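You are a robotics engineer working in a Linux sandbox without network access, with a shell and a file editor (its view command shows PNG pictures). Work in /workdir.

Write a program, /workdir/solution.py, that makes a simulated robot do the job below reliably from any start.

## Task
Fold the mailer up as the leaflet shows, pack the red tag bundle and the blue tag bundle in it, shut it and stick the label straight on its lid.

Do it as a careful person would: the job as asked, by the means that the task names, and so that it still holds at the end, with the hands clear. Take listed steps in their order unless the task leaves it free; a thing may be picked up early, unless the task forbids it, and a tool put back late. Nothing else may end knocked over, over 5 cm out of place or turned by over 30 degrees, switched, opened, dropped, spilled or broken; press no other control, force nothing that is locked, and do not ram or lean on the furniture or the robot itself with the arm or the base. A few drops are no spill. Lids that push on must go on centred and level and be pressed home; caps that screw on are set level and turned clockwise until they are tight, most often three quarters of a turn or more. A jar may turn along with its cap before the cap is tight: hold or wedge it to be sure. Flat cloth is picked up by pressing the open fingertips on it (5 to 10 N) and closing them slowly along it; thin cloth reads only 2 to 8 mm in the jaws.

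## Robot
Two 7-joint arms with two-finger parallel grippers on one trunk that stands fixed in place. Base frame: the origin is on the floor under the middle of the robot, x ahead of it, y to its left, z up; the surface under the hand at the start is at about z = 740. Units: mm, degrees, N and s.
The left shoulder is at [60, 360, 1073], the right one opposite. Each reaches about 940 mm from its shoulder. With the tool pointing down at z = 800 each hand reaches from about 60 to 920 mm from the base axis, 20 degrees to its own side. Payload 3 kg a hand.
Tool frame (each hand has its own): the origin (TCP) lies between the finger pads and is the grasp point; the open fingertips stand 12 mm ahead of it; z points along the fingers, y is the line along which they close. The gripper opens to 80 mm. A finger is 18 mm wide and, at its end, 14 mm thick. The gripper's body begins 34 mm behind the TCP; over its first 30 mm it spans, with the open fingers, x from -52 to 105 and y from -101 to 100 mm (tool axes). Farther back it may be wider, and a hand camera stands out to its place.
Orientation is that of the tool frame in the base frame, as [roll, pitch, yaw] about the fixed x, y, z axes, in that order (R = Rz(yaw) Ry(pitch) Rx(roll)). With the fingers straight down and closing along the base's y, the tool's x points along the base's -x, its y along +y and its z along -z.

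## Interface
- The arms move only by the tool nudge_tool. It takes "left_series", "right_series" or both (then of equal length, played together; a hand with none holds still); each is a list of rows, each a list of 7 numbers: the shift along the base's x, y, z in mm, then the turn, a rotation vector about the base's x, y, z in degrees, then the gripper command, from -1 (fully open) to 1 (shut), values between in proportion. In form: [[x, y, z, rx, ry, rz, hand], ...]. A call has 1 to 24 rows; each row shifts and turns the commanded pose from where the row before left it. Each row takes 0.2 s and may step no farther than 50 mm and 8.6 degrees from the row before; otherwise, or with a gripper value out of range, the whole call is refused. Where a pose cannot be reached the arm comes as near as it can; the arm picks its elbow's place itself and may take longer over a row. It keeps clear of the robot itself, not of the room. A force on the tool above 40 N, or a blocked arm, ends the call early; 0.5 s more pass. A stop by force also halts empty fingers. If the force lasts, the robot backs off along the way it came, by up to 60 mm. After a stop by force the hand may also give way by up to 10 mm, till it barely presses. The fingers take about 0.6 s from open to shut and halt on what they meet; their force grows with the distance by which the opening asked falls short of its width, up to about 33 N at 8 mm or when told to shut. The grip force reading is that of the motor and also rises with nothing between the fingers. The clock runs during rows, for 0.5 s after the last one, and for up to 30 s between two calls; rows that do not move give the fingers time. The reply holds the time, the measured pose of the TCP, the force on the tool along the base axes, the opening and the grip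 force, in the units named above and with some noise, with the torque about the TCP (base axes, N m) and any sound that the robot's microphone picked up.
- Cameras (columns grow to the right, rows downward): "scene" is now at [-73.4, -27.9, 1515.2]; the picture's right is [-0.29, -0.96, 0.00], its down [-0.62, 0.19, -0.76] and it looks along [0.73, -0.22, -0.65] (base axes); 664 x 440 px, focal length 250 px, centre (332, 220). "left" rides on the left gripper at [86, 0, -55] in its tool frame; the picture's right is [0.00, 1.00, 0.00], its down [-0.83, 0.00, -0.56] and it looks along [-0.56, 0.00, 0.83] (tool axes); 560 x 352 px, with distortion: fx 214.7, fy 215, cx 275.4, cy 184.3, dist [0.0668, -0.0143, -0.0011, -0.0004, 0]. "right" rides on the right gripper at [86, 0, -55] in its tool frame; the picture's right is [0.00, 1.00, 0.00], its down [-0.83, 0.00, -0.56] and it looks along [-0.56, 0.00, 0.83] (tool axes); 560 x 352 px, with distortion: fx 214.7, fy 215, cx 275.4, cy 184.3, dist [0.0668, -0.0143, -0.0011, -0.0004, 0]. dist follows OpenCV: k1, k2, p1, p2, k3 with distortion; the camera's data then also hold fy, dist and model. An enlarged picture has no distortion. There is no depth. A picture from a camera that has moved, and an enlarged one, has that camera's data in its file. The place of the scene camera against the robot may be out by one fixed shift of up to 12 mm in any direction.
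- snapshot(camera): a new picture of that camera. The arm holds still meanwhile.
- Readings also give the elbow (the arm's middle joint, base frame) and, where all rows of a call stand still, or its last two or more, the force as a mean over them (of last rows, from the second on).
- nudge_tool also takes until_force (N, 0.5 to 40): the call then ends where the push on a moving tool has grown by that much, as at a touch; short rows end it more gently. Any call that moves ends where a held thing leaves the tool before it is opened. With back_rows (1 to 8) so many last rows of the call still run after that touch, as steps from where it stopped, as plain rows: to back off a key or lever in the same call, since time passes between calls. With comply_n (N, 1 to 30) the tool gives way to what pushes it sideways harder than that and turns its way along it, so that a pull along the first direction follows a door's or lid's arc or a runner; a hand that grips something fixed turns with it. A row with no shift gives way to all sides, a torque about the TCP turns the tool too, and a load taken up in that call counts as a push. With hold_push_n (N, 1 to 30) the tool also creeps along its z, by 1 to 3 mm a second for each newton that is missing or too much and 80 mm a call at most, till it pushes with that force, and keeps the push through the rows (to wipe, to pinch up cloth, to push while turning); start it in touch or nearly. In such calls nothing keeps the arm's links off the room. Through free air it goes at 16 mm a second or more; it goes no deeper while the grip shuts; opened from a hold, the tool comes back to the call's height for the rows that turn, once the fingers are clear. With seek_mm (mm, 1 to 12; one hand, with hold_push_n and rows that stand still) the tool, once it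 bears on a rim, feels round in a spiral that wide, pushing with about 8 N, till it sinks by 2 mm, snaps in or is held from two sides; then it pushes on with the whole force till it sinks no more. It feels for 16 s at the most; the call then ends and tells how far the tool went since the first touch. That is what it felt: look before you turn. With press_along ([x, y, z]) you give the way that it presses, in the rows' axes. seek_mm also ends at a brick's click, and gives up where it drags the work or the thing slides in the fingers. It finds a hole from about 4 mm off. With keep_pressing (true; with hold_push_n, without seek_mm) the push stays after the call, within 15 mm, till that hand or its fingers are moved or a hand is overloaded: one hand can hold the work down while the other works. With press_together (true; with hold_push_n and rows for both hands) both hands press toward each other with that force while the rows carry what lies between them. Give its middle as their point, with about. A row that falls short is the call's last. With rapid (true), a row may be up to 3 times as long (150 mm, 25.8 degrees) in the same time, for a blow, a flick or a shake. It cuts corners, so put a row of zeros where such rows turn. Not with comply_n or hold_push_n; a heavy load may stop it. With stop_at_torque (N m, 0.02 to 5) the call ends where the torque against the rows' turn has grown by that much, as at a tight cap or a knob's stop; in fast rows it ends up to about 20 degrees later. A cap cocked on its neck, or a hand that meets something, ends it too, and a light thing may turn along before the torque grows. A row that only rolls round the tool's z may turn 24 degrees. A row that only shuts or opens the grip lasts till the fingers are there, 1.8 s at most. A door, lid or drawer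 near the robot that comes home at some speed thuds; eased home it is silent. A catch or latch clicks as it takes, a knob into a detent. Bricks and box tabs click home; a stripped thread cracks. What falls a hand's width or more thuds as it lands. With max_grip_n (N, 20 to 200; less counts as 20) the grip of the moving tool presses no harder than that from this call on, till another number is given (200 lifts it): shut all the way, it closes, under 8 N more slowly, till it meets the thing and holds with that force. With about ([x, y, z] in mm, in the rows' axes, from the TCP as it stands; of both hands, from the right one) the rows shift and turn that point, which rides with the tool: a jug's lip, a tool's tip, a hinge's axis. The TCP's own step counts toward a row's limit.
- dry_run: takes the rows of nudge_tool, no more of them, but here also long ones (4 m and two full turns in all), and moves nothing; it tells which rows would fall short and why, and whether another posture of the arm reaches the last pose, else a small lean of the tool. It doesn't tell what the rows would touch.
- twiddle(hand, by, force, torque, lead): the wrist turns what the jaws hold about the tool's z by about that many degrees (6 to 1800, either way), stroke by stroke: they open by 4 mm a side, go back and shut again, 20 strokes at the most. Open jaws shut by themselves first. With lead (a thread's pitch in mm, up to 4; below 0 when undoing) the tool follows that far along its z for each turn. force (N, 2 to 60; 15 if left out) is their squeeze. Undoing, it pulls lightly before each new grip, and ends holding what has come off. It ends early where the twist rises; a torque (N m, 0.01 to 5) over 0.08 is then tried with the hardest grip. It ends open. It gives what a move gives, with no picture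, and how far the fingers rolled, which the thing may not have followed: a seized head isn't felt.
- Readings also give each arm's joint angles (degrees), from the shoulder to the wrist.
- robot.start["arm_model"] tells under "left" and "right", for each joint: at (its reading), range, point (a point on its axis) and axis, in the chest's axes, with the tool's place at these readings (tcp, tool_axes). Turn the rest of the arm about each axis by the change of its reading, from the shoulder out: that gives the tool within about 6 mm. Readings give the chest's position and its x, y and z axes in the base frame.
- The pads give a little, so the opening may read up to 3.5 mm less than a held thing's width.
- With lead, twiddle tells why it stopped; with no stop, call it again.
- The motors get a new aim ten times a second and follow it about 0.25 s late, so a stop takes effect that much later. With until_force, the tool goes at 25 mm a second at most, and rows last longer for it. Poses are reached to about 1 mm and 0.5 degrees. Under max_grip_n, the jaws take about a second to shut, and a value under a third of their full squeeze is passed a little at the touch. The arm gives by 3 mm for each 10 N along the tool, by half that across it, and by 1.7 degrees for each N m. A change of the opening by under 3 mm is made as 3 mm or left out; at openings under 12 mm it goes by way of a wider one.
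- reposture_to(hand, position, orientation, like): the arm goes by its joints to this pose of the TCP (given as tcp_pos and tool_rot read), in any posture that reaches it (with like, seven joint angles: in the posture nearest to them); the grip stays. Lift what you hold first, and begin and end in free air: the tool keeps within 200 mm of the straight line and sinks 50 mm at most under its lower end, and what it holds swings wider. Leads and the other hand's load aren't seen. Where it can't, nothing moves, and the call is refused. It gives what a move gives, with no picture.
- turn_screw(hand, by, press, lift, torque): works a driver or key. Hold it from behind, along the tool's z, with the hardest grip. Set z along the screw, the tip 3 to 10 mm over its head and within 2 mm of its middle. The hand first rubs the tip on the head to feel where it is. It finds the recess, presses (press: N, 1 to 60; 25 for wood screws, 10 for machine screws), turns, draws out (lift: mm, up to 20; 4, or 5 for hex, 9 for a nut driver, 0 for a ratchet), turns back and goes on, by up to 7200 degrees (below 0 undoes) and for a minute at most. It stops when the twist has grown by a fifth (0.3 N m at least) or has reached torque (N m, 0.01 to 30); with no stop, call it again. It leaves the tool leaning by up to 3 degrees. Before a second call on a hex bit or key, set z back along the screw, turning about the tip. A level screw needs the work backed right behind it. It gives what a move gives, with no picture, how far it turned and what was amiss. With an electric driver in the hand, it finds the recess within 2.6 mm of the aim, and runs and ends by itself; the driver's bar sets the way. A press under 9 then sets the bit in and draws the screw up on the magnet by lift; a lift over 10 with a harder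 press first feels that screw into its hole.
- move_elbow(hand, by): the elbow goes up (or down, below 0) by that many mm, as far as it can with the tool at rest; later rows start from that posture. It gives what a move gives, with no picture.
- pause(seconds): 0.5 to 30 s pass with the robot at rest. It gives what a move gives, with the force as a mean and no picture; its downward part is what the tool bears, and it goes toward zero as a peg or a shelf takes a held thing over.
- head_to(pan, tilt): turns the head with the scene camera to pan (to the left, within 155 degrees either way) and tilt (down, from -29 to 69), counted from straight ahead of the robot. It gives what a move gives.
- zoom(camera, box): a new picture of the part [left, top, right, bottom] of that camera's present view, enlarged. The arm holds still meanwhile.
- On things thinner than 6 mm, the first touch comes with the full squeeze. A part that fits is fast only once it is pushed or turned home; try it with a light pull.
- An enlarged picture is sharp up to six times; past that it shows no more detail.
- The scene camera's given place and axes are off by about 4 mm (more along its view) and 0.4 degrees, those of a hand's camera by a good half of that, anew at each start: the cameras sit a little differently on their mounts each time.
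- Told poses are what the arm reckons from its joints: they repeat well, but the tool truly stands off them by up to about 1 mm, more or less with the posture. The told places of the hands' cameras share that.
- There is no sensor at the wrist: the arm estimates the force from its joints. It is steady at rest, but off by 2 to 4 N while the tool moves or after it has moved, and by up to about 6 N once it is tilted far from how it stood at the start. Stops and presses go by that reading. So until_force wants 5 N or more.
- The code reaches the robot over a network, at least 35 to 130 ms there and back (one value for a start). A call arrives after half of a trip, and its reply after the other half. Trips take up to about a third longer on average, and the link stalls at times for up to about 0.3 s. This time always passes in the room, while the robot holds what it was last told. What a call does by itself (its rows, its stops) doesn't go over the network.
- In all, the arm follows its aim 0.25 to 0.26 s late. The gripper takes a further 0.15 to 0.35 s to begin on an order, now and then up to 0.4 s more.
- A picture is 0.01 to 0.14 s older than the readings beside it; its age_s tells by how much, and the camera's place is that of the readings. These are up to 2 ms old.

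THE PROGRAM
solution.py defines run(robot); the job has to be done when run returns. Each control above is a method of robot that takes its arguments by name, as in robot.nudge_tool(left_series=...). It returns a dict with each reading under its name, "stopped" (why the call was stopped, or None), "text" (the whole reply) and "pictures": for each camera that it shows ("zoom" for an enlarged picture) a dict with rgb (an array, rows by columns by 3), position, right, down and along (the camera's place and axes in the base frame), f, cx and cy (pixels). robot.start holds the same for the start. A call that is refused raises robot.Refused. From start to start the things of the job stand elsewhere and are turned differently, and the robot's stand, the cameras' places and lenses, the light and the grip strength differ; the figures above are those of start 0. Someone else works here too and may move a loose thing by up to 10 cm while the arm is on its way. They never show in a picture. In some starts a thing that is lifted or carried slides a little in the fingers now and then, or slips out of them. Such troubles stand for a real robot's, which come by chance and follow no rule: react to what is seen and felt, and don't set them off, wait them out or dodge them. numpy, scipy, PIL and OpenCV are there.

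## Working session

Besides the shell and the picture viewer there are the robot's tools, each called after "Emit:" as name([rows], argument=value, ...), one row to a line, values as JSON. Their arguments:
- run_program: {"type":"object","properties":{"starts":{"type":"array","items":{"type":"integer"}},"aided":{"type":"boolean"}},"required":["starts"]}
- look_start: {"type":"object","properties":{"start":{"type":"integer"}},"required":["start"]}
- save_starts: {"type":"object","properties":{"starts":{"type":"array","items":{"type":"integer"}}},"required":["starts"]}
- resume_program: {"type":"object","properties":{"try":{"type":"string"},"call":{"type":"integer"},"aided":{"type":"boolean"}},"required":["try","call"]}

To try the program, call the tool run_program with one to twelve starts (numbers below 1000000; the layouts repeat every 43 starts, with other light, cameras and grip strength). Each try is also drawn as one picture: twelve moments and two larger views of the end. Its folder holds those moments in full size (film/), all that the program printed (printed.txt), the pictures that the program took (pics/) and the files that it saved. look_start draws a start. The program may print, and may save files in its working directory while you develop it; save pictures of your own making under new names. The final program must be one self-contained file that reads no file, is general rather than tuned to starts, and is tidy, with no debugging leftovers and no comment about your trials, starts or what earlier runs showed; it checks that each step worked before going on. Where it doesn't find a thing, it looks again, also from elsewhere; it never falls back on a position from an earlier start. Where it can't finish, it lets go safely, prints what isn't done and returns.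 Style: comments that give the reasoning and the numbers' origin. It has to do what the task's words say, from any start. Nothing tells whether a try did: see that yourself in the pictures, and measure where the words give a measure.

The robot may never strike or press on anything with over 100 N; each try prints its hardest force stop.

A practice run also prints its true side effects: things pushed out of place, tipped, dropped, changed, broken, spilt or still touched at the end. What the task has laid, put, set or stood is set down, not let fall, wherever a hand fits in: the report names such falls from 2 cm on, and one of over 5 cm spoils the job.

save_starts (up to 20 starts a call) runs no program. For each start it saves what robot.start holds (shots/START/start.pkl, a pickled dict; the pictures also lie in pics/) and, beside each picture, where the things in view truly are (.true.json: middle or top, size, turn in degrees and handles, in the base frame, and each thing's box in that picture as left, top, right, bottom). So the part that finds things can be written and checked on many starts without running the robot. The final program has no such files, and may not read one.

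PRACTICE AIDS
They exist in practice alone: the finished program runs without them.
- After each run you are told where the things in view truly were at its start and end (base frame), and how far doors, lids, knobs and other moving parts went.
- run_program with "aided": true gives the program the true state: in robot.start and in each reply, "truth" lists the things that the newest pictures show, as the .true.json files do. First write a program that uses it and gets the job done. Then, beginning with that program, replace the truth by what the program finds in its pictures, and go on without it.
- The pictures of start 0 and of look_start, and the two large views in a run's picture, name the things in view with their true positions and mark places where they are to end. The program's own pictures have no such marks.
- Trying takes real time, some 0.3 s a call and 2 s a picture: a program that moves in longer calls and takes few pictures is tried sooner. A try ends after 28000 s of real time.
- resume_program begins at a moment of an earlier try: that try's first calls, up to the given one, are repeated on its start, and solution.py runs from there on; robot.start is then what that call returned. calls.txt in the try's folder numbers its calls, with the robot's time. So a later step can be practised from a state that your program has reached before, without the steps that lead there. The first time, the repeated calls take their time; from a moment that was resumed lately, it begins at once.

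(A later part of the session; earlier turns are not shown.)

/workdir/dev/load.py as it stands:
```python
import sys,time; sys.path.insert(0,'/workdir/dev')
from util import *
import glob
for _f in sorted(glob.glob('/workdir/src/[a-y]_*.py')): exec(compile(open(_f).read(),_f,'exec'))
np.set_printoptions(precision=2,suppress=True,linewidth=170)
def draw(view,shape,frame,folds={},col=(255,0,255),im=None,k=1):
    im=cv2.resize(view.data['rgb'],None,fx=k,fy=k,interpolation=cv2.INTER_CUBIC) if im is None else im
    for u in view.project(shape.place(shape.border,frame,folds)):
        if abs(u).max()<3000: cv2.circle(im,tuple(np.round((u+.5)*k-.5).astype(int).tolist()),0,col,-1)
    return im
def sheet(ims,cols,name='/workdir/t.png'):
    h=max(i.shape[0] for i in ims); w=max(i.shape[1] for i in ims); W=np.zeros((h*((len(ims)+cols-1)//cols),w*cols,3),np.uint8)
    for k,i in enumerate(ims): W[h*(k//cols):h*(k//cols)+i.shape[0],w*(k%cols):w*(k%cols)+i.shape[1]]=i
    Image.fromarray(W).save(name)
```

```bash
        pinch = lambda fold, opening=0, height=38: ear_pose(box, hand, -1, 90, fold, 35, height, opening)
        arms.go(hand, [pinch(0, 76, 120), pinch(0, 76)])
        arms.grip(hand, 0)
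        self.pinches(hand, 'front ear')
        arms.go(hand, [pinch(fold) for fold in steps(0, 132, 7)])
        arms.wait(4)
        arms.go(hand, [pinch(fold) for fold in steps(132, 86, 7)] + [pinch(86, 30)] * 3 + [pinch(86, 30, 110)])
        self.folds.update({hand + ' back ear': 75, hand + ' front ear': 75})
        self.inspect_side(hand, **{hand + ' back ear': 15, hand + ' front ear': 15})

    def raise_side(self, hand):
        """Get a finger under that side's flap, while the other hand tips the box, and crease it upward."""
        arms, box, s, other = self.arms, self.box, SIDE[hand], OTHER[hand]
        section = Section(box(WIDTH * s, 0), box.way(-s, 0), box.way(0, -1))
        # Rolled by 35 degrees, the lower finger reaches 24 mm in under an edge that is 30 mm up.
        hook = lambda x: section.pose(WIDTH - x, 30, -35, 76, -38, TIP - 24)
        held = arms.aim[other]
        tipped = lambda deg: held.raised(.5).turned(box(-211 * s, 0), box.way(0, -s), deg)

        def lift(fold):
            opening = np.interp(fold, (25, 50), (76, 24))
            return section.arc(120, fold, -35, opening, -opening / 2, TIP - 24, pitch=np.interp(fold, (30, 70), (0, 10)))

        arms.swing_to(hand, hook(234).raised(170), (5, 40, 10, 110, -10, 50, -10))
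        arms.move(**{hand: hook(234), other: tipped(6.5)})
        arms.go(hand, [hook(205)] * 2, step=8)
        arms.move(**{hand: [lift(fold) for fold in np.linspace(16, 24, 6)],
                     other: [tipped(deg) for deg in steps(6.5, 0, 1.5)] + [held]})
        arms.go(hand, [lift(fold) for fold in steps(24, 82, 4)])
        arms.wait(3)
        arms.go(hand, [lift(fold) for fold in steps(82, 42, 8)] + [lift(38).opened(50), lift(38).opened(50).backed(40)])
        self.folds[hand + ' outer'] = 42
        arms.go(hand, [self.over_flap(hand, 170).shifted(box.way(30 * s, 0))] * 2)
        self.measure(hand, **{hand + ' outer': 15})
        self.pinches(other, 'tuck flap')

    def roll_side(self, hand):
        """Stand the flap up, roll its inner wall over the ears and press its tabs into the floor."""
        arms, box, s = self.arms, self.box, SIDE[hand]
        section = Section(box(WIDTH * s, -8), box.way(-s, 0), box.way(0, -1))
        back = 25 + FINGER      # the inner finger's back does the pushing

        def push(fold, out=0):
            u = -104 * cos(fold) - HALF_CARD * sin(fold) - np.interp(fold, (35, 75), (14, 0)) - out
            return section.pose(u, HALF_CARD + 104 * sin(fold), -30, 50, back, TIP, pitch=8)

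        def over(fold):
            radius = np.interp(fold, (0, 90), (47, 58))
            return section.pose(radius * sin(fold) - HALF_CARD * cos(fold), RIM + radius * cos(fold) + HALF_CARD * sin(fold),
                                np.interp(fold, (0, 80), (-30, 0)), 50, back, TIP, pitch=np.interp(fold, (40, 90), (8, 4)))

        # The outer finger's face stands at u while the inner one sweeps the inner wall down.
        astride = lambda u, z, opening: section.pose(u, z, 0, opening, -opening / 2, TIP, pitch=4)
        # Here z is the height of the wall's top, on which the palm presses.
        home = lambda z, roll, opening=15: section.pose(-HALF_CARD, z, roll, opening, -opening / 2, TIP - 41)
        arms.go(hand, push(38, 35).raised(70))
        arms.settle(hand, push(38, 35))
        arms.go(hand, [push(fold) for fold in steps(34, 90, 5)] + [over(fold) for fold in steps(0, 90, 7)])
        arms.go(hand, [astride(-5, 42, 50), astride(-3, 42, 50), astride(-3, 24, 50)], step=4)
        arms.go(hand, [astride(-2, 20, 38)] * 2 + [astride(-2, 18, 26)] * 3)
        if arms.opening(hand) > 30:
            raise Trouble(f'the {hand} inner wall does not go down')
        arms.go(hand, [home(59, 0)] * 4)
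        arms.go(hand, [home(55, 0)] * 2 + [home(55, 6.5)] * 2, swing=1)
        arms.go(hand, [home(z, 5) for z in (53, 51, 49, 47, 47, 47)])
        arms.go(hand, [home(60, 3)] * 2 + [home(61, 3, 24)] * 3 + [wall_grip(box, hand, 24)])
        self.folds.update({f'{hand} {name}': 90 for name in ('outer', 'top', 'inner', 'front ear', 'back ear')})

    def leave_tuck(self, hand):
        held = self.arms.aim[hand].opened(40)
        self.arms.go(hand, [held] * 3 + [held.backed(50), held.backed(50).shifted(self.box.way(150 * SIDE[hand], 0, 20))])

    def take_tuck(self, hand):
        arms, at = self.arms, holder(self.box, hand, 60, 1)
        arms.swing_to(hand, at.backed(50).shifted(self.box.way(60 * SIDE[hand], 0, 10)), AT_TUCK)
        arms.go(hand, [at.backed(50), at] + [at.opened(0)] * 4 + [holder(self.box, hand, height=-1)])
        self.pinches(hand, 'tuck flap')

    def change_sides(self):
        """Take the box by its finished wall to the third station, where the hands swap their roles."""
        arms, start, self.box = self.arms, self.box, self.box
        arms.go('right', [wall_grip(start, 'right')] * 4)
        self.leave_tuck('left')
        self.box = self.stations()[2]
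        arms.go('right', [wall_grip(start.toward(self.box, t), 'right') for t in steps(0, 1, .1)])
        arms.go('right', [wall_grip(self.box, 'right', 30)] * 3 + [wall_grip(self.box, 'right', 30, 90)])
        self.inspect_side('right')
        self.take_tuck('right')

    def wing(self, hand):
        """Turn that side's wing in, with the hand pointing at it from the side; the other hand holds the lid."""
        arms, box, s = self.arms, self.box, SIDE[hand]

        def push(fold, opening, radius=47):
            # The front finger's tip rolls on the wing's outer face: with its back up to 90 degrees, then its pad.
            across, radius = (opening / 2 + FINGER, radius) if fold <= 90 else (opening / 2, radius - FINGER)
            x = 77 + radius * cos(fold) + HALF_CARD * sin(fold) + 9 * sin(25)
            y = 50 - radius * sin(fold) + HALF_CARD * cos(fold)
            return Pose(box(s * x, y + across, 120), tool_axes(box.way(-s * cos(25), 0, -sin(25)), Z), opening).backed(TIP)

        beyond = lambda fold: push(fold, np.interp(fold, (90, 125, 156), (48, 34, 16)))
        outside = push(-15, 20, 45).shifted(box.way(45 * s, 0))
        arms.swing_to(hand, outside.raised(30), (5, 45, -10, 100, 80, 70, -20))
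        arms.go(hand, outside)
        arms.settle(hand, push(-15, 20, 45))
        arms.go(hand, [push(fold, np.interp(fold, (0, 70), (20, 48)), np.interp(fold, (0, 90), (43, 47)))
                       for fold in steps(-15, 90, 8)] + [beyond(fold) for fold in steps(90, 156, 8)])
        arms.wait(2)
        arms.go(hand, [beyond(fold) for fold in steps(156, 91, 10)] + [beyond(91).shifted(box.way(60 * s, 0))])
        self.folds[hand + ' wing'] = 90
E
cat > src/f_finish.py <<'E'
def lid_lines(lid, tuck):
    """(y, z) of the tuck flap's crease and the directions of lid and flap, with the lid `lid` degrees open."""
    along_lid, along_flap = np.array([-cos(lid), sin(lid)]), np.array([-cos(lid - tuck), sin(lid - tuck)])
    return np.array([DEPTH, RIM]) + LID * along_lid, along_lid, along_flap


def flap_pinch(box, lid, tuck, opening=0, distance=40):
    crease, _, along_flap = lid_lines(lid, tuck)
    y, z = crease + distance * along_flap
    return Section(box(20, 0), box.way(0, -1), box.way(1, 0)).pose(-y, z, 90 - lid + tuck, opening, pitch=10)


def span(box, lid, tuck, on_lid=40, opening=None, roll=None):
    """The rear fingertip on the lid, `on_lid` from the flap's crease, and the front one 32 mm down the flap."""
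    crease, along_lid, along_flap = lid_lines(lid, tuck)
    rear = crease - on_lid * along_lid + HALF_CARD * along_lid[::-1] * (1, -1)
    gap = rear - (crease + 32 * along_flap + HALF_CARD * along_flap[::-1] * (1, -1))
    opening = np.hypot(*gap) if opening is None else opening
    roll = np.degrees(np.arctan2(gap[1], gap[0])) if roll is None else roll
    return Section(box(0, 0), box.way(0, -1), box.way(1, 0)).pose(
        -rear[0], rear[1], roll, opening, -opening / 2, TIP + 9 * sin(12), pitch=12)


def label_pinch(frame, y, z, roll, opening=0, x=0):
    """The fingertips at (y, z) of that frame, pointing down and toward +y."""
    return Section(frame(x, 0), frame.way(0, -1), frame.way(1, 0)).pose(-y, z, roll, opening, 0, TIP)


class Job(Folding):
    """Shutting and labelling, and the order of it all."""

    def anchor(self):
        """Hold the box down with the left fingertips on the outer edge of its left wall, clear of the lid."""
        axes = downward(self.box.way(-1, 0), self.box.way(-1, 0), 42)
        at = lambda z: Pose(self.box(-WIDTH - HALF_CARD, 0, z), axes, 76).backed(TIP)
        self.arms.swing_to('left', at(130).shifted(self.box.way(-40, 0)), AT_ANCHOR)
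        self.arms.settle('left', at(68))
        self.arms.go('left', [at(48)] * 2, step=3)      # presses with about 15 N

    def weigh_anchor(self):
        self.arms.go('left', [self.arms.aim['left'].raised(z) for z in (22, 112)])

    def crease_tuck(self):
        """Fold the tuck flap forward. The lid leans back meanwhile, which spares the wrist that much roll."""
        arms = self.arms
        self.anchor()
        box = self.box
        arms.swing_to('right', flap_pinch(box, 90, 0, distance=110), AT_TUCK)
        arms.go('right', [flap_pinch(box, 90, 0, 60, 90), flap_pinch(box, 90, 0, 60)])
        arms.grip('right', 0)
        self.pinches('right', 'tuck flap')
        arms.go('right', [flap_pinch(box, 90 + 50 * fold / 107, fold) for fold in steps(0, 107, 7)])
        arms.wait(2)
        arms.go('right', [flap_pinch(box, np.interp(fold, (62, 107), (90, 140)), fold) for fold in steps(107, 62, 7)]
                + [flap_pinch(box, 90, 62, 30)] * 3 + [flap_pinch(box, 96, 62, 50, 85)])
        self.folds.update(lid=-12, tuck=59)
        self.weigh_anchor()

    def shut(self):
        """Draw the lid forward, bend the tuck flap in between two fingertips, feed it behind the front wall."""
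        arms = self.arms
        self.anchor()
        box = self.box
        pull = lambda lid: span(box, lid, 60, 9, 80, -15)
        arms.swing_to('right', pull(114).raised(70), (18, 32, 0, 92, 16, 60, -65))
        arms.go('right', [pull(lid) for lid in (114, *steps(114, 43, 5))])
        arms.go('right', [span(box, 42, 45, opening=80), span(box, 42, 45)])
        arms.go('right', [span(box, np.interp(tuck, (45, 110), (42, 35)), tuck) for tuck in steps(45, 110, 6)])
        arms.go('right', [span(box, lid, 110) for lid in steps(35, 24, 2)])
        # The flap's tip is in. The front finger swings off it while the rear one keeps the lid down.
        wide = span(box, 24, 110).opening + 14
        arms.go('right', [span(box, 24, 110, opening=wide, roll=roll) for roll in (15, 5, -5, -15, -25)])
        press = lambda lid: span(box, lid, 110, opening=np.interp(lid, (8, 24), (20, wide)), roll=np.interp(lid, (4, 24), (0, -25)))
        arms.go('right', [press(lid) for lid in (*steps(24, 8, 3), *steps(8, -4, 2))])
        arms.go('right', [press(0).raised(15), press(0).raised(100)])
        self.folds.update(lid=90, tuck=90)
        self.weigh_anchor()

    def take_label(self):
        arms = self.arms
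        grip = label_pinch(self.label, -30, 83.5, 58, 30)
        arms.swing_to('right', grip.backed(60).raised(30), (73, 65, -66, 119, 162, 6, -179))
        arms.settle('right', grip.backed(40))
        arms.go('right', [grip] * 2, step=15)
        arms.grip('right', 0, 5)
        arms.go('right', [label_pinch(self.label, 42.5 - 73 * cos(a), 83.5 + 73 * sin(a), 58) for a in (15, 30, 45)], step=5)
        arms.go('right', label_pinch(self.label, -20, 190, 58), step=10)

    def stick_label(self):
        arms, box = self.arms, self.box

        def press(x, z, opening=46, lean=35):
            axes = downward(box.way(-1, 0), box.way(-1, 0), lean)
            return Pose(box(x, 0, z) - axes[:, 0] * 9 * (lean > 0), axes, opening).backed(TIP)

        lay = lambda a, up=0: label_pinch(box, 42.5 - 73 * cos(a), 59.5 + 73 * sin(a) + up, 58, 0, 20.5)
        arms.go('right', [lay(37, 70), lay(37, 15)])
        arms.swing_to('left', press(-70, 130), AT_ANCHOR)
        arms.settle('left', press(-70, 68))
        arms.go('left', [press(-70, 54)] * 2, step=3)
        arms.go('right', [lay(a) for a in steps(40, 11, 3)])
        last = lay(11)
        upper = last.axes[:, 1] * np.sign(last.axes[2, 1])
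        arms.go('right', [last.shifted(upper * w / 2).opened(w) for w in (0, 4, 8, 12, 16, 16, 16)])
        arms.go('right', arms.aim['right'].shifted(box.way(0, -30)), step=2)
        arms.go('right', [arms.aim['right'].shifted(box.way(x, -10, z)) for x, z in ((0, 55), (150, 95))])
        arms.go('left', press(-70, 72))
        for x, opening in ((5, 46), (35, 46), (35, 0), (5, 0)):
            arms.go('left', press(x, 70, opening, 0))
            arms.settle('left', press(x, 70, opening, 0))
            arms.go('left', [press(x, 56, opening, 0)] * 3 + [press(x, 70, opening, 0)], step=3)
        arms.go('left', [press(-60, 180, 80, 0)] * 2)

    def fold_up(self):
        self.bring_to_edge()
        self.calibrate()
        self.front_wall()
        self.take_lid()
        self.crease_front()
        self.back_wall()
        for hand in ('right', 'left'):
            self.ears(hand)
            self.raise_side(hand)
            self.roll_side(hand)
            if hand == 'right':
                self.change_sides()
        self.arms.go('left', wall_grip(self.box, 'left', 24, 90))
        self.inspect_side('left')
        self.wing('left')
        self.leave_tuck('right')
        self.take_tuck('left')
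        self.inspect_side('right')
        self.wing('right')
        self.leave_tuck('left')
        self.crease_tuck()

    def run(self):
        self.survey()
        self.park_bundles()
        self.fold_up()
        self.rest('right')
        self.rest('left')
        for colour, x in (('blue', 30), ('red', -30)):
            self.pack(colour, x)
        self.shut()
        self.rest('left')
        self.take_label()
        self.stick_label()


def run(robot):
    Job(robot).run()
E
cat > dev/chk.py <<'E'
"""Offline clearance check: python3 dev/chk.py starts [V=1]"""
import sys,os,pickle
exec(open('/workdir/dev/load.py').read())
exec(open('/workdir/dev/fake.py').read().replace('class Refused','class Refused'))
def boxd(Q,lo,hi):
    d=np.maximum(np.array(lo)-Q,Q-np.array(hi)); return np.linalg.norm(np.maximum(d,0),axis=-1)+np.minimum(d.max(-1),0)
LAY=pickle.load(open('/tmp/lay3.pkl','rb'))
class F2(Fake):
    def reset(s): super().reset(); s.log.update(feeder=999,leaf=999,plate=999)
    def watch(s):
        super().watch(); L=s.log; lay=s.lay
        for h in ARM:
            c=spheres(h,s.q[h],s.w[h]); P=c[:,:3]; r=c[:,3]
            L['feeder']=min(L['feeder'],(boxd(lay['feeder'].to_own(P),(-60,-59,0),(60,59,75))-r).min())
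            L['plate']=min(L['plate'],(boxd(P,(lay['edge']+108,lay['yp']-35,740),(lay['edge']+302,lay['yp']+110,765))-r).min())
            Q=lay['leaf'].to_own(P); u=Q[:,0]*cos(20)-Q[:,2]*sin(20); v=Q[:,0]*sin(20)+Q[:,2]*cos(20)
            L['leaf']=min(L['leaf'],(boxd(np.c_[u,Q[:,1],v],(0,-210,0),(150,210,282))-r).min())
        L['wall']=min(999,*[(c[:,1]-c[:,3]).min()-(lay['yp']-1067) for c in [spheres('right',s.q['right'],s.w['right'])]],L.get('w2',999)); L['w2']=L['wall']
    def report(s,tag):
        L=s.log; o=[]
        if L['gap'][0]<45: o.append('gap %.0f %s'%L['gap'])
        for h in ARM:
            if L[h][0]<8: o.append('%s %.0f@%d'%(h[0],*L[h]))
        for k,lim in(('feeder',15),('leaf',20),('plate',5),('wall',20),('low',10)):
            if L[k]<lim: o.append('%s %.0f'%(k,L[k]))
        if L['err']>1: o.append('err %.0f'%L['err'])
        if VERB: print(tag,o,'gap %.0f'%L['gap'][0],*[str(s.q[h].round().astype(int).tolist()).replace(' ','') for h in ARM])
        elif o: s.out.append(tag+':'+','.join(o))
        s.reset()
    def reply(s):
        r=super().reply()
        if getattr(s,'bundle',0) and s.w['left']<5: r['left_gripper_width']=39
        return r
    def nudge_tool(s,**k):
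        if 'max_grip_n' in k: s.bundle=k['max_grip_n']<100
        return super().nudge_tool(**k)
def check(st):
    T=truth(st); lay=LAY[st]; fr=lambda n:Frame(*T[n]['centre'][:2],T[n]['yaw'])
    lay=dict(lay,feeder=fr('label feeder'),leaf=Frame(*lay['leaf']))
    S=start(st); rb=F2({h:S[h+'_joint angles'] for h in ARM}); rb.lay=lay; rb.out=[]
    class J(Job):
        def survey(j):
            for h in HANDS: j.rest(h,460)
            j.edge=lay['edge']; j.leaflet=lay['foot']; j.box=fr('mailer'); j.label=fr('label'); j.bundles={c:fr(c+' tag bundle') for c in('red','blue')}
            j.arms.look=lambda c:None; next(j.hand_views())
        def follow_blank(j): return 0
        def measure(j,*a,**k): pass
        def see_label_near(j,*a,**k): pass
    g=Job.run.__globals__
    job=J(rb); g['see_bundles']=lambda v,c,e:[job.bundles[c]]
    class FakeFit:
        def __init__(f,views,shape,frame,*a,**k): f.frame=frame; f.support=999; f.bare=0; f.mounts={}
    g['Fit']=FakeFit
    def wrapm(n):
        f=getattr(job,n)
        def w(*a,**k):
            rb.report('>'+n); r=f(*a,**k); rb.report(n+(' '+a[0][0] if a and isinstance(a[0],str) else '')); return r
        setattr(job,n,w)
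    for n in 'survey park_bundles bring_to_edge calibrate front_wall take_lid crease_front back_wall ears raise_side roll_side change_sides wing crease_tuck pack shut take_label stick_label'.split(): wrapm(n)
    try: job.run()
    except Trouble as e: rb.out.append('TROUBLE '+str(e))
    return '%d e%d lf%d: '%(st,lay['edge'],lay['foot']-lay['edge'])+' | '.join(rb.out)
if __name__=='__main__':
    import multiprocessing as mp
    ss=range(43) if sys.argv[1]=='all' else list(map(int,sys.argv[1].split(',')))
    with mp.Pool(min(len(ss),os.cpu_count())) as p:
        for o in p.imap(check,ss): print(o)
E
cat > dev/lay3.py <<'E'
exec(open('/workdir/dev/load.py').read())
L=pickle.load(open('/tmp/lay.pkl','rb')); out={}; ims=[]
for s in range(43):
    v=View(start(s)['pictures']['scene']); e=285 if s==30 else 285+50*round((L[s][0]-285)/50)
    m=ndimage.binary_opening((v.from_above(v.paper)>.5)&(MAP[...,0]>e+330)&(abs(MAP[...,1])<420),np.ones((3,3)))
    tb=v.from_above(v.table)>.5
    # foot points: paper with table just before it
    f=m&np.roll(tb,3,0)&np.roll(tb,6,0)&~np.roll(m,1,0); P=MAP[f][:,:2]
    best=(0,)
    rng=np.random.default_rng(0)
    for _ in range(400):
        a,b=P[rng.choice(len(P),2)]
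        if abs(a[1]-b[1])<40 or abs((a[0]-b[0])/(a[1]-b[1]))>.2: continue
        k=(a[0]-b[0])/(a[1]-b[1]); inl=abs(P[:,0]-a[0]-k*(P[:,1]-a[1]))<4
        if inl.sum()>best[0]: best=(inl.sum(),k,a,P[inl])
    n,k,a,Q=best; ym=(Q[:,1].min()+Q[:,1].max())/2
    bl=v.from_above(v.blue,20)>.5; bl&=(MAP[...,0]>e+100)&(MAP[...,0]<e+310)&(MAP[...,1]>300)&(MAP[...,1]<540)
    lb,c=ndimage.label(ndimage.binary_closing(bl,np.ones((5,5)))); sz=[(np.ptp(MAP[lb==i][:,0]),MAP[lb==i][:,1].mean()) for i in range(1,c+1)]; yp=347+50*round((max(sz)[1]-347)/50) if sz and max(sz)[0]>100 else 347
    out[s]=dict(edge=e,leaf=(a[0]+k*(ym-a[1]),ym,-np.degrees(np.arctan(k))),foot=Q[:,0].min(),yp=yp)
    print(s,e,'%d/%d'%(Q[:,0].min()-e,min(9999,see_leaflet(v,e)-e)),'y%d w%d a%d'%(ym,np.ptp(Q[:,1]),out[s]['leaf'][2]),yp,end=' | ')
pickle.dump(out,open('/tmp/lay3.pkl','wb'))
E
nproc; python3 dev/lay3.py
```

```text
2
0 385 467/467 y124 w255 a5 497 | 1 435 459/279 y-247 w303 a10 347 | 2 385 452/452 y-4 w423 a-1 447 | 3 385 452/389 y-88 w591 a-2 447 | 4 485 412/412 y-99 w540 a6 347 | 5 385 428/428 y-145 w423 a1 497 | 6 285 480/480 y-219 w396 a3 397 | 7 335 448/448 y-180 w420 a4 447 | 8 285 495/495 y30 w426 a0 497 | 9 435 432/432 y-55 w417 a-2 397 | 10 435 462/462 y-85 w423 a2 397 | 11 385 455/455 y-232 w369 a4 347 | 12 485 436/436 y-58 w423 a10 447 | 13 485 454/460 y-183 w420 a-5 347 | 14 385 455/452 y42 w534 a-5 397 | 15 335 427/427 y-21 w426 a6 447 | 16 335 442/442 y-85 w369 a-4 397 | 17 485 439/241 y-259 w315 a2 347 | 18 385 392/395 y-30 w618 a-11 497 | 19 385 425/437 y-28 w639 a3 447 | 20 385 437/353 y81 w636 a-6 447 | 21 385 413/365 y16 w729 a-6 497 | 22 285 471/474 y-178 w429 a-3 397 | 23 435 462/9999 y-24 w558 a1 497 | 24 435 333/126 y150 w390 a0 447 | 25 485 433/283 y-102 w552 a4 497 | 26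 385 446/446 y-58 w423 a6 397 | 27 285 441/102 y232 w363 a2 397 | 28 335 457/457 y-40 w417 a-1 447 | 29 435 462/465 y31 w615 a1 447 | 30 285 381/381 y7 w417 a-1 347 | 31 385 434/434 y45 w420 a-8 497 | 32 435 462/396 y-114 w408 a0 397 | 33 385 449/449 y-106 w423 a-5 497 | 34 335 493/493 y58 w447 a-3 497 | 35 435 459/9999 y99 w276 a1 447 | 36 435 474/474 y-123 w528 a-3 397 | 37 435 450/450 y-9 w564 a0 497 | 38 285 477/9999 y-75 w534 a1 397 | 39 335 451/448 y-133 w411 a-3 347 | 40 285 423/423 y-102 w402 a11 397 | 41 335 472/388 y-27 w390 a1 497 | 42 335 469/469 y6 w582 a0 497 | 
```

```bash
cd /workdir; python3 - <<'E'
import pickle
L=pickle.load(open('/tmp/lay3.pkl','rb')); L[24]['foot']=880; L[24]['leaf']=(880,-100,0); pickle.dump(L,open('/tmp/lay3.pkl','wb'))
E
export OMP_NUM_THREADS=1 OPENBLAS_NUM_THREADS=1; time V=1 python3 dev/chk.py 9 2>&1 | grep -v '^>.*\[\] gap 999' | cut -c1-200
```

```text
survey [] gap 194 [-13,-18,-2,145,-1,54,-14] [-8,-27,5,127,3,80,-4]
park_bundles [] gap 398 [-40,1,37,151,-2,28,-91] [-8,-27,5,127,3,80,-4]
bring_to_edge [] gap 142 [-54,20,67,142,-7,27,-73] [35,19,2,124,24,29,-74]
calibrate ['gap -36 hand/hand'] gap -36 [-13,-18,-2,145,-1,54,-14] [-7,-21,6,147,3,54,-3]
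front_wall [] gap 62 [-13,-18,-2,145,-1,54,-14] [-26,50,51,120,-62,32,-92]
take_lid [] gap 183 [5,34,-7,115,61,72,-63] [-26,50,51,120,-62,32,-92]
crease_front [] gap 109 [5,34,-7,115,61,72,-63] [-23,50,51,116,-59,40,-92]
back_wall ['gap 30 hand/flange'] gap 30 [23,15,0,124,39,26,-83] [-17,53,42,103,-50,44,-56]
ears r ['gap 37 hand/hand'] gap 37 [23,15,0,124,39,26,-83] [13,28,9,109,-6,44,-82]
raise_side r [] gap 78 [23,15,0,124,39,26,-83] [-3,27,24,108,-15,47,-79]
roll_side r ['gap 40 finger/hand'] gap 40 [23,15,0,124,39,26,-83] [31,40,-1,106,1,34,12]
change_sides [] gap 61 [15,-6,-9,139,35,38,-93] [21,15,2,124,38,26,-82]
ears l ['gap 37 hand/hand'] gap 37 [13,28,9,109,-6,44,-82] [21,15,2,124,38,26,-82]
raise_side l [] gap 78 [-3,27,24,108,-15,47,-79] [20,15,3,124,38,26,-82]
roll_side l ['gap 40 hand/finger'] gap 40 [31,40,-1,106,1,34,12] [20,15,3,124,38,26,-82]
>wing ['gap 41 hand/finger'] gap 41 [8,28,15,109,-10,45,-79] [20,15,3,124,38,26,-82]
wing l [] gap 92 [17,48,-9,88,72,82,44] [20,15,3,124,38,26,-82]
>wing [] gap 160 [22,32,7,96,28,47,-99] [17,8,0,139,0,33,-56]
wing r [] gap 92 [22,32,7,96,28,47,-99] [9,22,-7,133,98,61,28]
>crease_tuck [] gap 180 [11,25,2,95,28,61,-110] [9,22,-7,133,98,61,28]
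crease_tuck ['r 6@8'] gap 88 [-7,33,31,107,36,48,-113] [108,53,-76,140,-11,-13,-9]
>pack [] gap 88 [-13,-18,-2,145,-1,54,-14] [-7,-21,6,147,3,54,-3]
pack b ['plate 3'] gap 152 [49,17,-22,131,12,33,0] [-7,-21,6,147,3,54,-3]
pack r [] gap 179 [72,22,-44,131,27,36,-11] [-7,-21,6,147,3,54,-3]
shut ['r 5@8'] gap 61 [-7,33,31,107,36,48,-113] [27,18,4,123,13,31,-52]
>take_label [] gap 61 [-13,-18,-2,145,-1,54,-14] [27,18,4,123,13,31,-52]
take_label ['r 0@5', 'feeder 14'] gap 316 [-13,-18,-2,145,-1,54,-14] [62,57,-64,110,151,2,-180]
stick_label ['gap 17 fore/wrist', 'r 0@5'] gap 17 [32,27,1,103,0,51,-75] [122,59,-73,139,160,-7,-165]
9 e435 lf432: 
real	0m10.025s
user	0m9.564s
sys	0m0.110s
```

```bash
cd /workdir; ls runs | tail -16 | tr '\n' ' '; ls runs/079*; for r in 077 079 080 084; do echo == $r; cut -c1-190 runs/${r}_*/printed.txt | head -44; done
```

```text
074_start9 075_start9 076_start9 077_start9 078_start9 079_start9 080_start9 081_start9 082_start9 083_start9 084_start9 085_start9 086_start9 087_start9 088_start9 089_start9 calls.txt
film
film.png
p_r6.pkl
p_r6.png
pics
printed.txt
solution.py
== 077
   ! ['stopped in row 2 (right hand): the held thing left the tool; the commanded pose is now the measured one']
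9 r 85.7,-7.4,30.3 e0.6,0.6,0.9 F0.8,-1.0,3.8 w9.5 g4
   BW=89 FW=86 LBE=-1.1 L=4.3 RBE=90 RFE=90 RIW=105 RLW=-1.4 ROW=90 RWT=76 TF=0.8 @592,51,742 y-72 t0
   ! ['heard: click, click']
z15 r 85.9,-7.3,29.8 e0.8,0.7,2.4 F0.9,-2.7,4.4 w9.6 g5
   BW=89 FW=87 LBE=-1.1 L=4.3 RBE=90 RFE=90 RIW=100 RLW=-1.4 ROW=90 RWT=80 TF=0.8 @593,51,742 y-72 t0
z13 r 85.6,-6.9,28.2 e0.5,1.1,2.8 F0.8,-1.2,6.1 w9.5 g4
   BW=89 FW=88 LBE=-1.1 L=4.2 RBE=90 RFE=90 RIW=100 RLW=-1.4 ROW=90 RWT=80 TF=0.8 @593,51,742 y-72 t0
z10 r 85.3,-6.7,27.3 e0.2,1.3,4.9 F1.2,-2.6,11.0 w9.5 g4
   BW=89 FW=88 LBE=-1.1 L=4.2 RBE=90 RFE=90 RIW=100 RLW=-1.4 ROW=90 RWT=80 TF=0.8 @593,51,742 y-72 t0
z7 r 85.2,-6.3,27.3 e0.1,1.7,7.9 F2.0,-5.2,16.3 w9.5 g4
   BW=89 FW=88 LBE=-1.1 L=4.2 RBE=90 RFE=90 RIW=100 RLW=-1.4 ROW=90 RWT=81 TF=0.8 @593,51,742 y-72 t0
z4 r 85.5,-5.9,26.3 e0.4,2.1,9.9 F3.1,-6.3,20.5 w9.6 g5
   BW=89 FW=88 LBE=-1.1 L=4.2 RBE=90 RFE=90 RIW=92 RLW=-1.4 ROW=90 RWT=89 TF=0.7 @593,52,742 y-72 t0
waited r 85.4,-5.4,26.2 e0.3,2.6,9.8 F1.6,-2.8,19.1 w9.6 g4
   BW=89 FW=88 LBE=-1.1 L=4.2 RBE=90 RFE=90 RIW=91 RLW=-1.4 ROW=90 RWT=89 @594,52,742 y-72 t0
off r 85.3,-7.6,102.0 e0.2,0.4,-0.4 F0.6,0.3,0.6 w29.6 g0
   BW=90 FW=88 LBE=-1.1 L=3.2 RBE=90 RFE=89 RIW=91 RLW=-1.4 ROW=90 RWT=88 TF=1.2 @593,51,742 y-72 t0
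== 079
15 l -82.2,-8.0,30.9 e-0.1,0.0,0.5 F-1.7,1.7,3.8 w16.6 g12
   BW=89 FW=88 LBE=90 LFE=90 LIW=95 LLW=-1.4 LOW=90 LWT=75 L=3.5 RLW=-1.4 TF=0.8 @592,-51,741 y-108 t0
press l -82.1,-7.8,30.8 e-0.1,0.2,4.4 F-1.9,-3.6,11.8 w16.3 g12
   BW=89 FW=88 LBE=90 LFE=90 LIW=96 LLW=-1.4 LOW=90 LWT=74 L=3.8 RLW=-1.4 @592,-51,741 y-108 t0
   ! ['heard: click, click', 'stopped in row 7 (left hand): the held thing left the tool; the commanded pose is now the measured one']
r4 l -84.1,-7.7,26.9 e-0.1,0.3,1.0 F1.7,0.7,3.6 w15.0 g0
   BW=90 FW=89 LBE=90 LFE=90 LIW=99 LLW=-1.4 LOW=90 LWT=80 L=3.5 RLW=-1.4 @592,-53,742 y-108 t0
r6 l -85.1,-7.8,27.2 e0.0,0.2,1.4 F1.3,0.1,3.4 w15.0 g0
   BW=90 FW=89 LBE=90 LFE=90 LIW=99 LLW=-1.4 LOW=90 LWT=80 L=3.2 RLW=-1.4 TF=0.7 @592,-52,742 y-108 t0
r7 l -85.8,-7.0,27.0 e-0.0,1.0,1.3 F1.1,-1.4,4.7 w15.1 g1
   BW=90 FW=89 LBE=90 LFE=90 LIW=99 LLW=-1.4 LOW=90 LWT=81 L=3.4 RLW=-1.4 @593,-52,742 y-108 t0
r9 l -86.2,-7.2,27.0 e0.4,0.8,1.4 F1.7,0.1,4.9 w15.4 g1
   BW=90 FW=89 LBE=90 LFE=90 LIW=99 LLW=-1.4 LOW=90 LWT=82 L=3.1 RLW=-1.4 TF=0.7 @592,-52,742 y-108 t0
r10 l -86.3,-7.5,27.0 e1.1,0.5,1.5 F3.3,1.9,3.6 w15.4 g2
   BW=90 FW=89 LBE=90 LFE=90 LIW=99 LLW=-1.4 LOW=90 LWT=82 L=2.8 RLW=-1.4 TF=0.9 @592,-51,742 y-108 t0
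home l -83.7,-6.8,25.6 e1.4,1.2,5.8 F3.4,-3.8,14.5 w15.0 g0
   BW=90 FW=89 LBE=90 LFE=90 LIW=92 LLW=-1.4 LOW=90 LWT=88 L=2.9 RLW=-1.4 TF=1.0 @592,-52,742 y-108 t0
off l -78.5,-8.3,50.7 e-0.9,-0.3,-0.7 F0.1,0.3,1.4 w24.0 g0
   BW=90 FW=89 LBE=90 LFE=90 LIW=91 LLW=-1.4 LOW=90 LWT=88 L=2.9 RLW=-1.4 TF=0.8 @592,-52,742 y-108 t0
== 080
behind l -136.3,86.2,126.4 e0.0,0.0,0.0 F-3.7,-0.7,1.0 w20.0 g0 | r 50.9,48.4,203.6 e-0.2,0.0,-0.2 F-1.3,2.4,1.2 w2.8 g40
   BW=90 LBE=90 LIW=91 LLW=-1.4 LOW=90 LWT=88 L=3.1 RBE=90 RLW=-1.4 RWT=87 @593,-52,742 y-108 t0
90 l -93.0,40.9,124.8 e0.3,-0.1,-0.4 F-3.1,-0.3,1.4 w47.0 g0 | r 51.7,48.3,204.0 e0.5,-0.0,0.2 F1.7,0.2,0.4 w2.8 g40
   BW=90 FW=89 LBE=90 LIW=91 LLW=90 LOW=90 LWT=88 L=1.1 RLW=-1.4 RWT=87 TF=2.1 @588,-52,742 y-107 t0
156 l -62.5,44.1,125.0 e-0.1,0.7,-0.2 F-4.1,-0.2,-1.4 w13.4 g1 | r 51.4,48.0,204.1 e0.2,-0.3,0.3 F2.3,-0.1,0.1 w2.8 g40
   BW=90 FW=89 LBE=90 LIW=91 LLW=160 LOW=90 LWT=88 RLW=-1.4 RWT=87 TF=2.6 @587,-52,742 y-107 t0
wing l -151.8,41.5,124.4 e1.0,0.6,-0.8 F-1.0,-1.1,0.4 w47.4 g0 | r 51.3,48.8,203.7 e0.2,0.5,-0.1 F2.4,2.4,0.8 w2.8 g40
   BW=90 LBE=90 LIW=91 LLW=88 LOW=90 LWT=88 L=2.5 RBE=90 RLW=-1.4 RWT=87 TF=0.9 @592,-52,742 y-108 t0
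grip l -405.2,-236.2,18.5 e0.5,0.8,-0.5 F-0.6,0.3,0.0 w38.8 g19
put l 31.0,-25.7,26.5 e1.0,1.3,-1.0 F-0.2,0.8,-0.6 w44.8 g0
packed l -149.1,-109.8,129.4 e0.9,0.2,-0.6 F0.3,0.2,1.6 w44.8 g0 | r 340.8,-16.2,289.8 e-0.3,0.2,-0.1 F-0.2,1.0,-0.2 w39.8 g0
   BW=90 FW=89 LBE=90 LFE=90 LIW=91 LLW=88 LOW=90 LWT=88 L=2.5 RWT=87 @592,-53,741 y-108 t0
grip l -508.7,-271.4,18.3 e1.2,0.5,-0.7 F1.0,0.9,1.9 w38.8 g19
put l -29.4,-26.3,26.6 e0.6,0.7,-0.9 F-0.3,-1.7,1.2 w44.8 g0
packed l -149.3,-109.5,129.7 e0.7,0.5,-0.3 F0.3,0.3,-1.0 w44.8 g0 | r 340.9,-16.2,290.0 e-0.2,0.2,0.1 F2.0,0.0,0.2 w39.8 g0
   BW=90 FW=89 LBE=90 LFE=90 LIW=91 LLW=88 LOW=90 LWT=88 L=2.2 RWT=87 @594,-52,741 y-109 t0
tuck l -49.8,50.1,204.4 e0.2,0.3,2.3 F0.1,-0.8,4.3 w2.8 g40
   BW=90 FW=89 LBE=90 LIW=91 LLW=88 LOW=90 LWT=88 L=2.5 RLW=-1.4 RWT=87 TF=0.8 @594,-53,741 y-108 t0
behind l -50.0,50.4,204.3 e-0.0,0.6,2.2 F0.2,-0.2,4.9 w2.8 g40 | r 135.6,86.1,125.3 e0.0,0.0,0.0 F-1.4,2.7,-0.7 w19.8 g0
   BW=90 LIW=91 LLW=88 LWT=88 L=2.3 RFE=90 RIW=92 RLW=-1.4 ROW=90 RWT=87 TF=1.2 @594,-53,741 y-108 t0
90 l -50.2,50.3,204.4 e-0.2,0.6,2.3 F-0.1,-0.0,5.0 w2.8 g40 | r 93.2,40.2,125.0 e-0.1,-0.8,-0.2 F1.1,2.0,0.6 w46.9 g0
   BW=90 FW=89 LLW=88 LWT=88 L=2.1 RFE=90 RIW=92 RLW=92 ROW=90 RWT=87 TF=1.0 @594,-52,741 y-108 t0
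   ! ['stopped in row 9 (right hand): the held thing left the tool; the commanded pose is now the measured one']
156 l -51.7,49.5,204.3 e0.2,-0.2,0.0 F-2.4,-2.7,0.5 w2.8 g40 | r 63.1,44.3,125.7 e0.7,0.8,0.5 F1.2,5.1,3.0 w14.9 g3
   BW=91 FW=90 LLW=88 LWT=88 RFE=90 RIW=92 RLW=157 ROW=90 RWT=87 TF=2.0 @590,-49,741 y-109 t0
wing l -51.7,50.0,204.3 e0.2,0.3,0.0 F-1.2,0.8,-0.4 w2.8 g40 | r 153.5,40.3,125.0 e0.7,-0.7,-0.2 F-1.9,2.7,-0.3 w48.0 g0
   BW=91 LBE=90 LLW=88 LWT=88 L=1.4 RFE=90 RIW=92 RLW=91 ROW=90 RWT=87 TF=1.5 @593,-50,742 y-109 t0
free l -220.6,46.8,268.4 e0.6,0.2,0.0 F-0.7,0.7,-0.6 w39.8 g0 | r 220.3,-20.2,199.4 e0.3,-0.2,-0.6 F-1.7,2.5,0.2 w48.0 g0
   LBE=90 LLW=88 LOW=90 LWT=88 L=2.0 RFE=90 RIW=92 RLW=91 ROW=90 RWT=87 @594,-51,741 y-109 t0
== 084
anchor l -99.7,1.7,65.5 e-1.8,1.7,8.3 F-3.2,-4.7,18.7 w75.8 g0 | r 221.4,-21.4,199.6 e0.2,-0.5,0.1 F-0.3,2.4,-1.4 w48.0 g0
   L=2.0 @594,-51,741 y-109 t0
pinch l -100.3,1.9,65.0 e-2.4,1.9,7.8 F-3.1,-2.3,17.5 w75.8 g0 | r 20.8,53.3,204.5 e0.8,-0.7,1.6 F0.1,0.9,3.7 w2.8 g40
   TF=-0.9 @594,-51,741 y-109 t0
fold l -100.3,2.0,64.9 e-2.4,2.0,7.7 F-2.4,-1.0,16.2 w75.8 g0 | r 20.6,76.7,194.3 e0.6,-0.9,4.3 F-1.1,-0.7,8.3 w2.8 g40
   L=-15 TF=45 @595,-52,741 y-108 t0
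fold l -100.4,2.1,64.8 e-2.5,2.1,7.6 F-2.7,-1.6,16.5 w75.8 g0 | r 20.4,94.9,166.0 e0.4,0.5,3.3 F-2.6,2.2,5.6 w2.8 g40
   L=-38 TF=89 @595,-52,741 y-108 t0
fold l -100.4,2.1,64.8 e-2.5,2.1,7.6 F-3.0,-1.4,17.0 w75.8 g0 | r 20.2,101.1,150.3 e0.2,0.5,3.0 F-0.3,1.9,4.5 w2.8 g40
   L=-47 TF=107 @595,-52,741 y-109 t0
back l -100.2,2.1,64.6 e-2.3,2.1,7.4 F-2.7,-0.9,16.0 w75.8 g0 | r 20.8,18.6,182.9 e0.8,-0.1,1.3 F-0.6,0.6,-1.4 w2.8 g40
   L=-1.8 TF=63 @594,-52,741 y-109 t0
free l -100.2,2.1,64.6 e-2.3,2.1,7.4 F-3.0,-1.7,16.5 w75.8 g0 | r 20.3,-5.7,210.4 e0.3,-0.2,0.6 F-0.2,0.0,-2.1 w49.8 g0
   L=-12 TF=59 @594,-52,741 y-109 t0
behind r -0.5,58.3,168.5 e-0.5,-0.8,-0.8 F0.2,0.1,0.1 w79.8 g0
   L=-18 TF=56 @594,-52,741 y-109 t0
43 r -0.6,-50.9,148.1 e-0.6,-0.9,-0.4 F1.8,2.4,1.9 w79.9 g0
   L=46 TF=56 @594,-52,741 y-109 t0
vee l -100.0,2.1,63.6 e-2.1,2.1,6.4 F-1.9,0.5,13.0 w75.6 g0 | r -0.1,-19.4,128.5 e-0.1,-0.3,0.1 F3.1,2.5,2.3 w67.9 g0
   L=45 TF=56 @592,-52,742 y-110 t0
tuck l -100.1,2.1,63.4 e-2.2,2.1,6.2 F-1.0,1.1,12.1 w75.6 g0 | r -0.1,-24.5,117.1 e-0.1,-1.2,0.1 F2.3,0.8,3.8 w58.9 g1
   L=50 TF=76 @592,-52,741 y-110 t0
tuck l -100.0,1.9,63.4 e-2.1,1.9,6.2 F-1.1,0.6,12.6 w75.6 g0 | r 0.1,-24.8,110.0 e0.1,-1.3,-0.2 F1.2,-0.1,2.5 w50.6 g0
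   L=53 TF=96 @592,-53,741 y-110 t0
tuck l -100.0,1.9,63.3 e-2.1,1.9,6.1 F-0.9,0.8,12.2 w75.6 g0 | r -0.4,-24.4,106.7 e-0.4,-1.9,0.7 F0.7,-2.3,4.5 w44.2 g0
   L=55 TF=108 @592,-53,741 y-110 t0
in l -99.9,1.7,63.3 e-2.0,1.7,6.1 F-1.7,0.2,11.4 w75.6 g0 | r -0.6,-31.5,90.6 e-0.6,-1.3,0.1 F1.5,-2.2,2.9 w42.2 g3
   L=65 TF=112 @592,-53,741 y-110 t0
let l -99.9,1.6,62.9 e-2.0,1.6,5.7 F-2.2,-0.4,11.2 w75.7 g0 | r 0.1,-25.3,110.1 e0.1,-0.6,-0.8 F0.5,1.4,2.1 w58.2 g0
   L=64 TF=104 @590,-54,741 y-111 t0
8 r 0.4,-19.0,83.6 e0.4,-0.5,-0.0 F1.5,-0.6,3.1 w20.2 g0
   L=83 TF=96 @589,-54,741 y-111 t0
shut r -0.5,-21.6,71.4 e-0.5,-1.1,2.1 F2.5,-2.8,9.1 w19.9 g0
   L=92 TF=88 @589,-54,741 y-111 t0
off r 0.6,-21.6,172.6 e0.6,-1.0,-1.2 F-0.3,0.8,0.1 w20.2 g0
   L=92 TF=88 @589,-54,742 y-111 t0
20s r 0.2,-21.3,172.4 e0.2,-0.7,-1.4 F0.5,-0.2,1.4 w20.2 g0
   L=92 TF=88 @589,-55,741 y-111 t0
```

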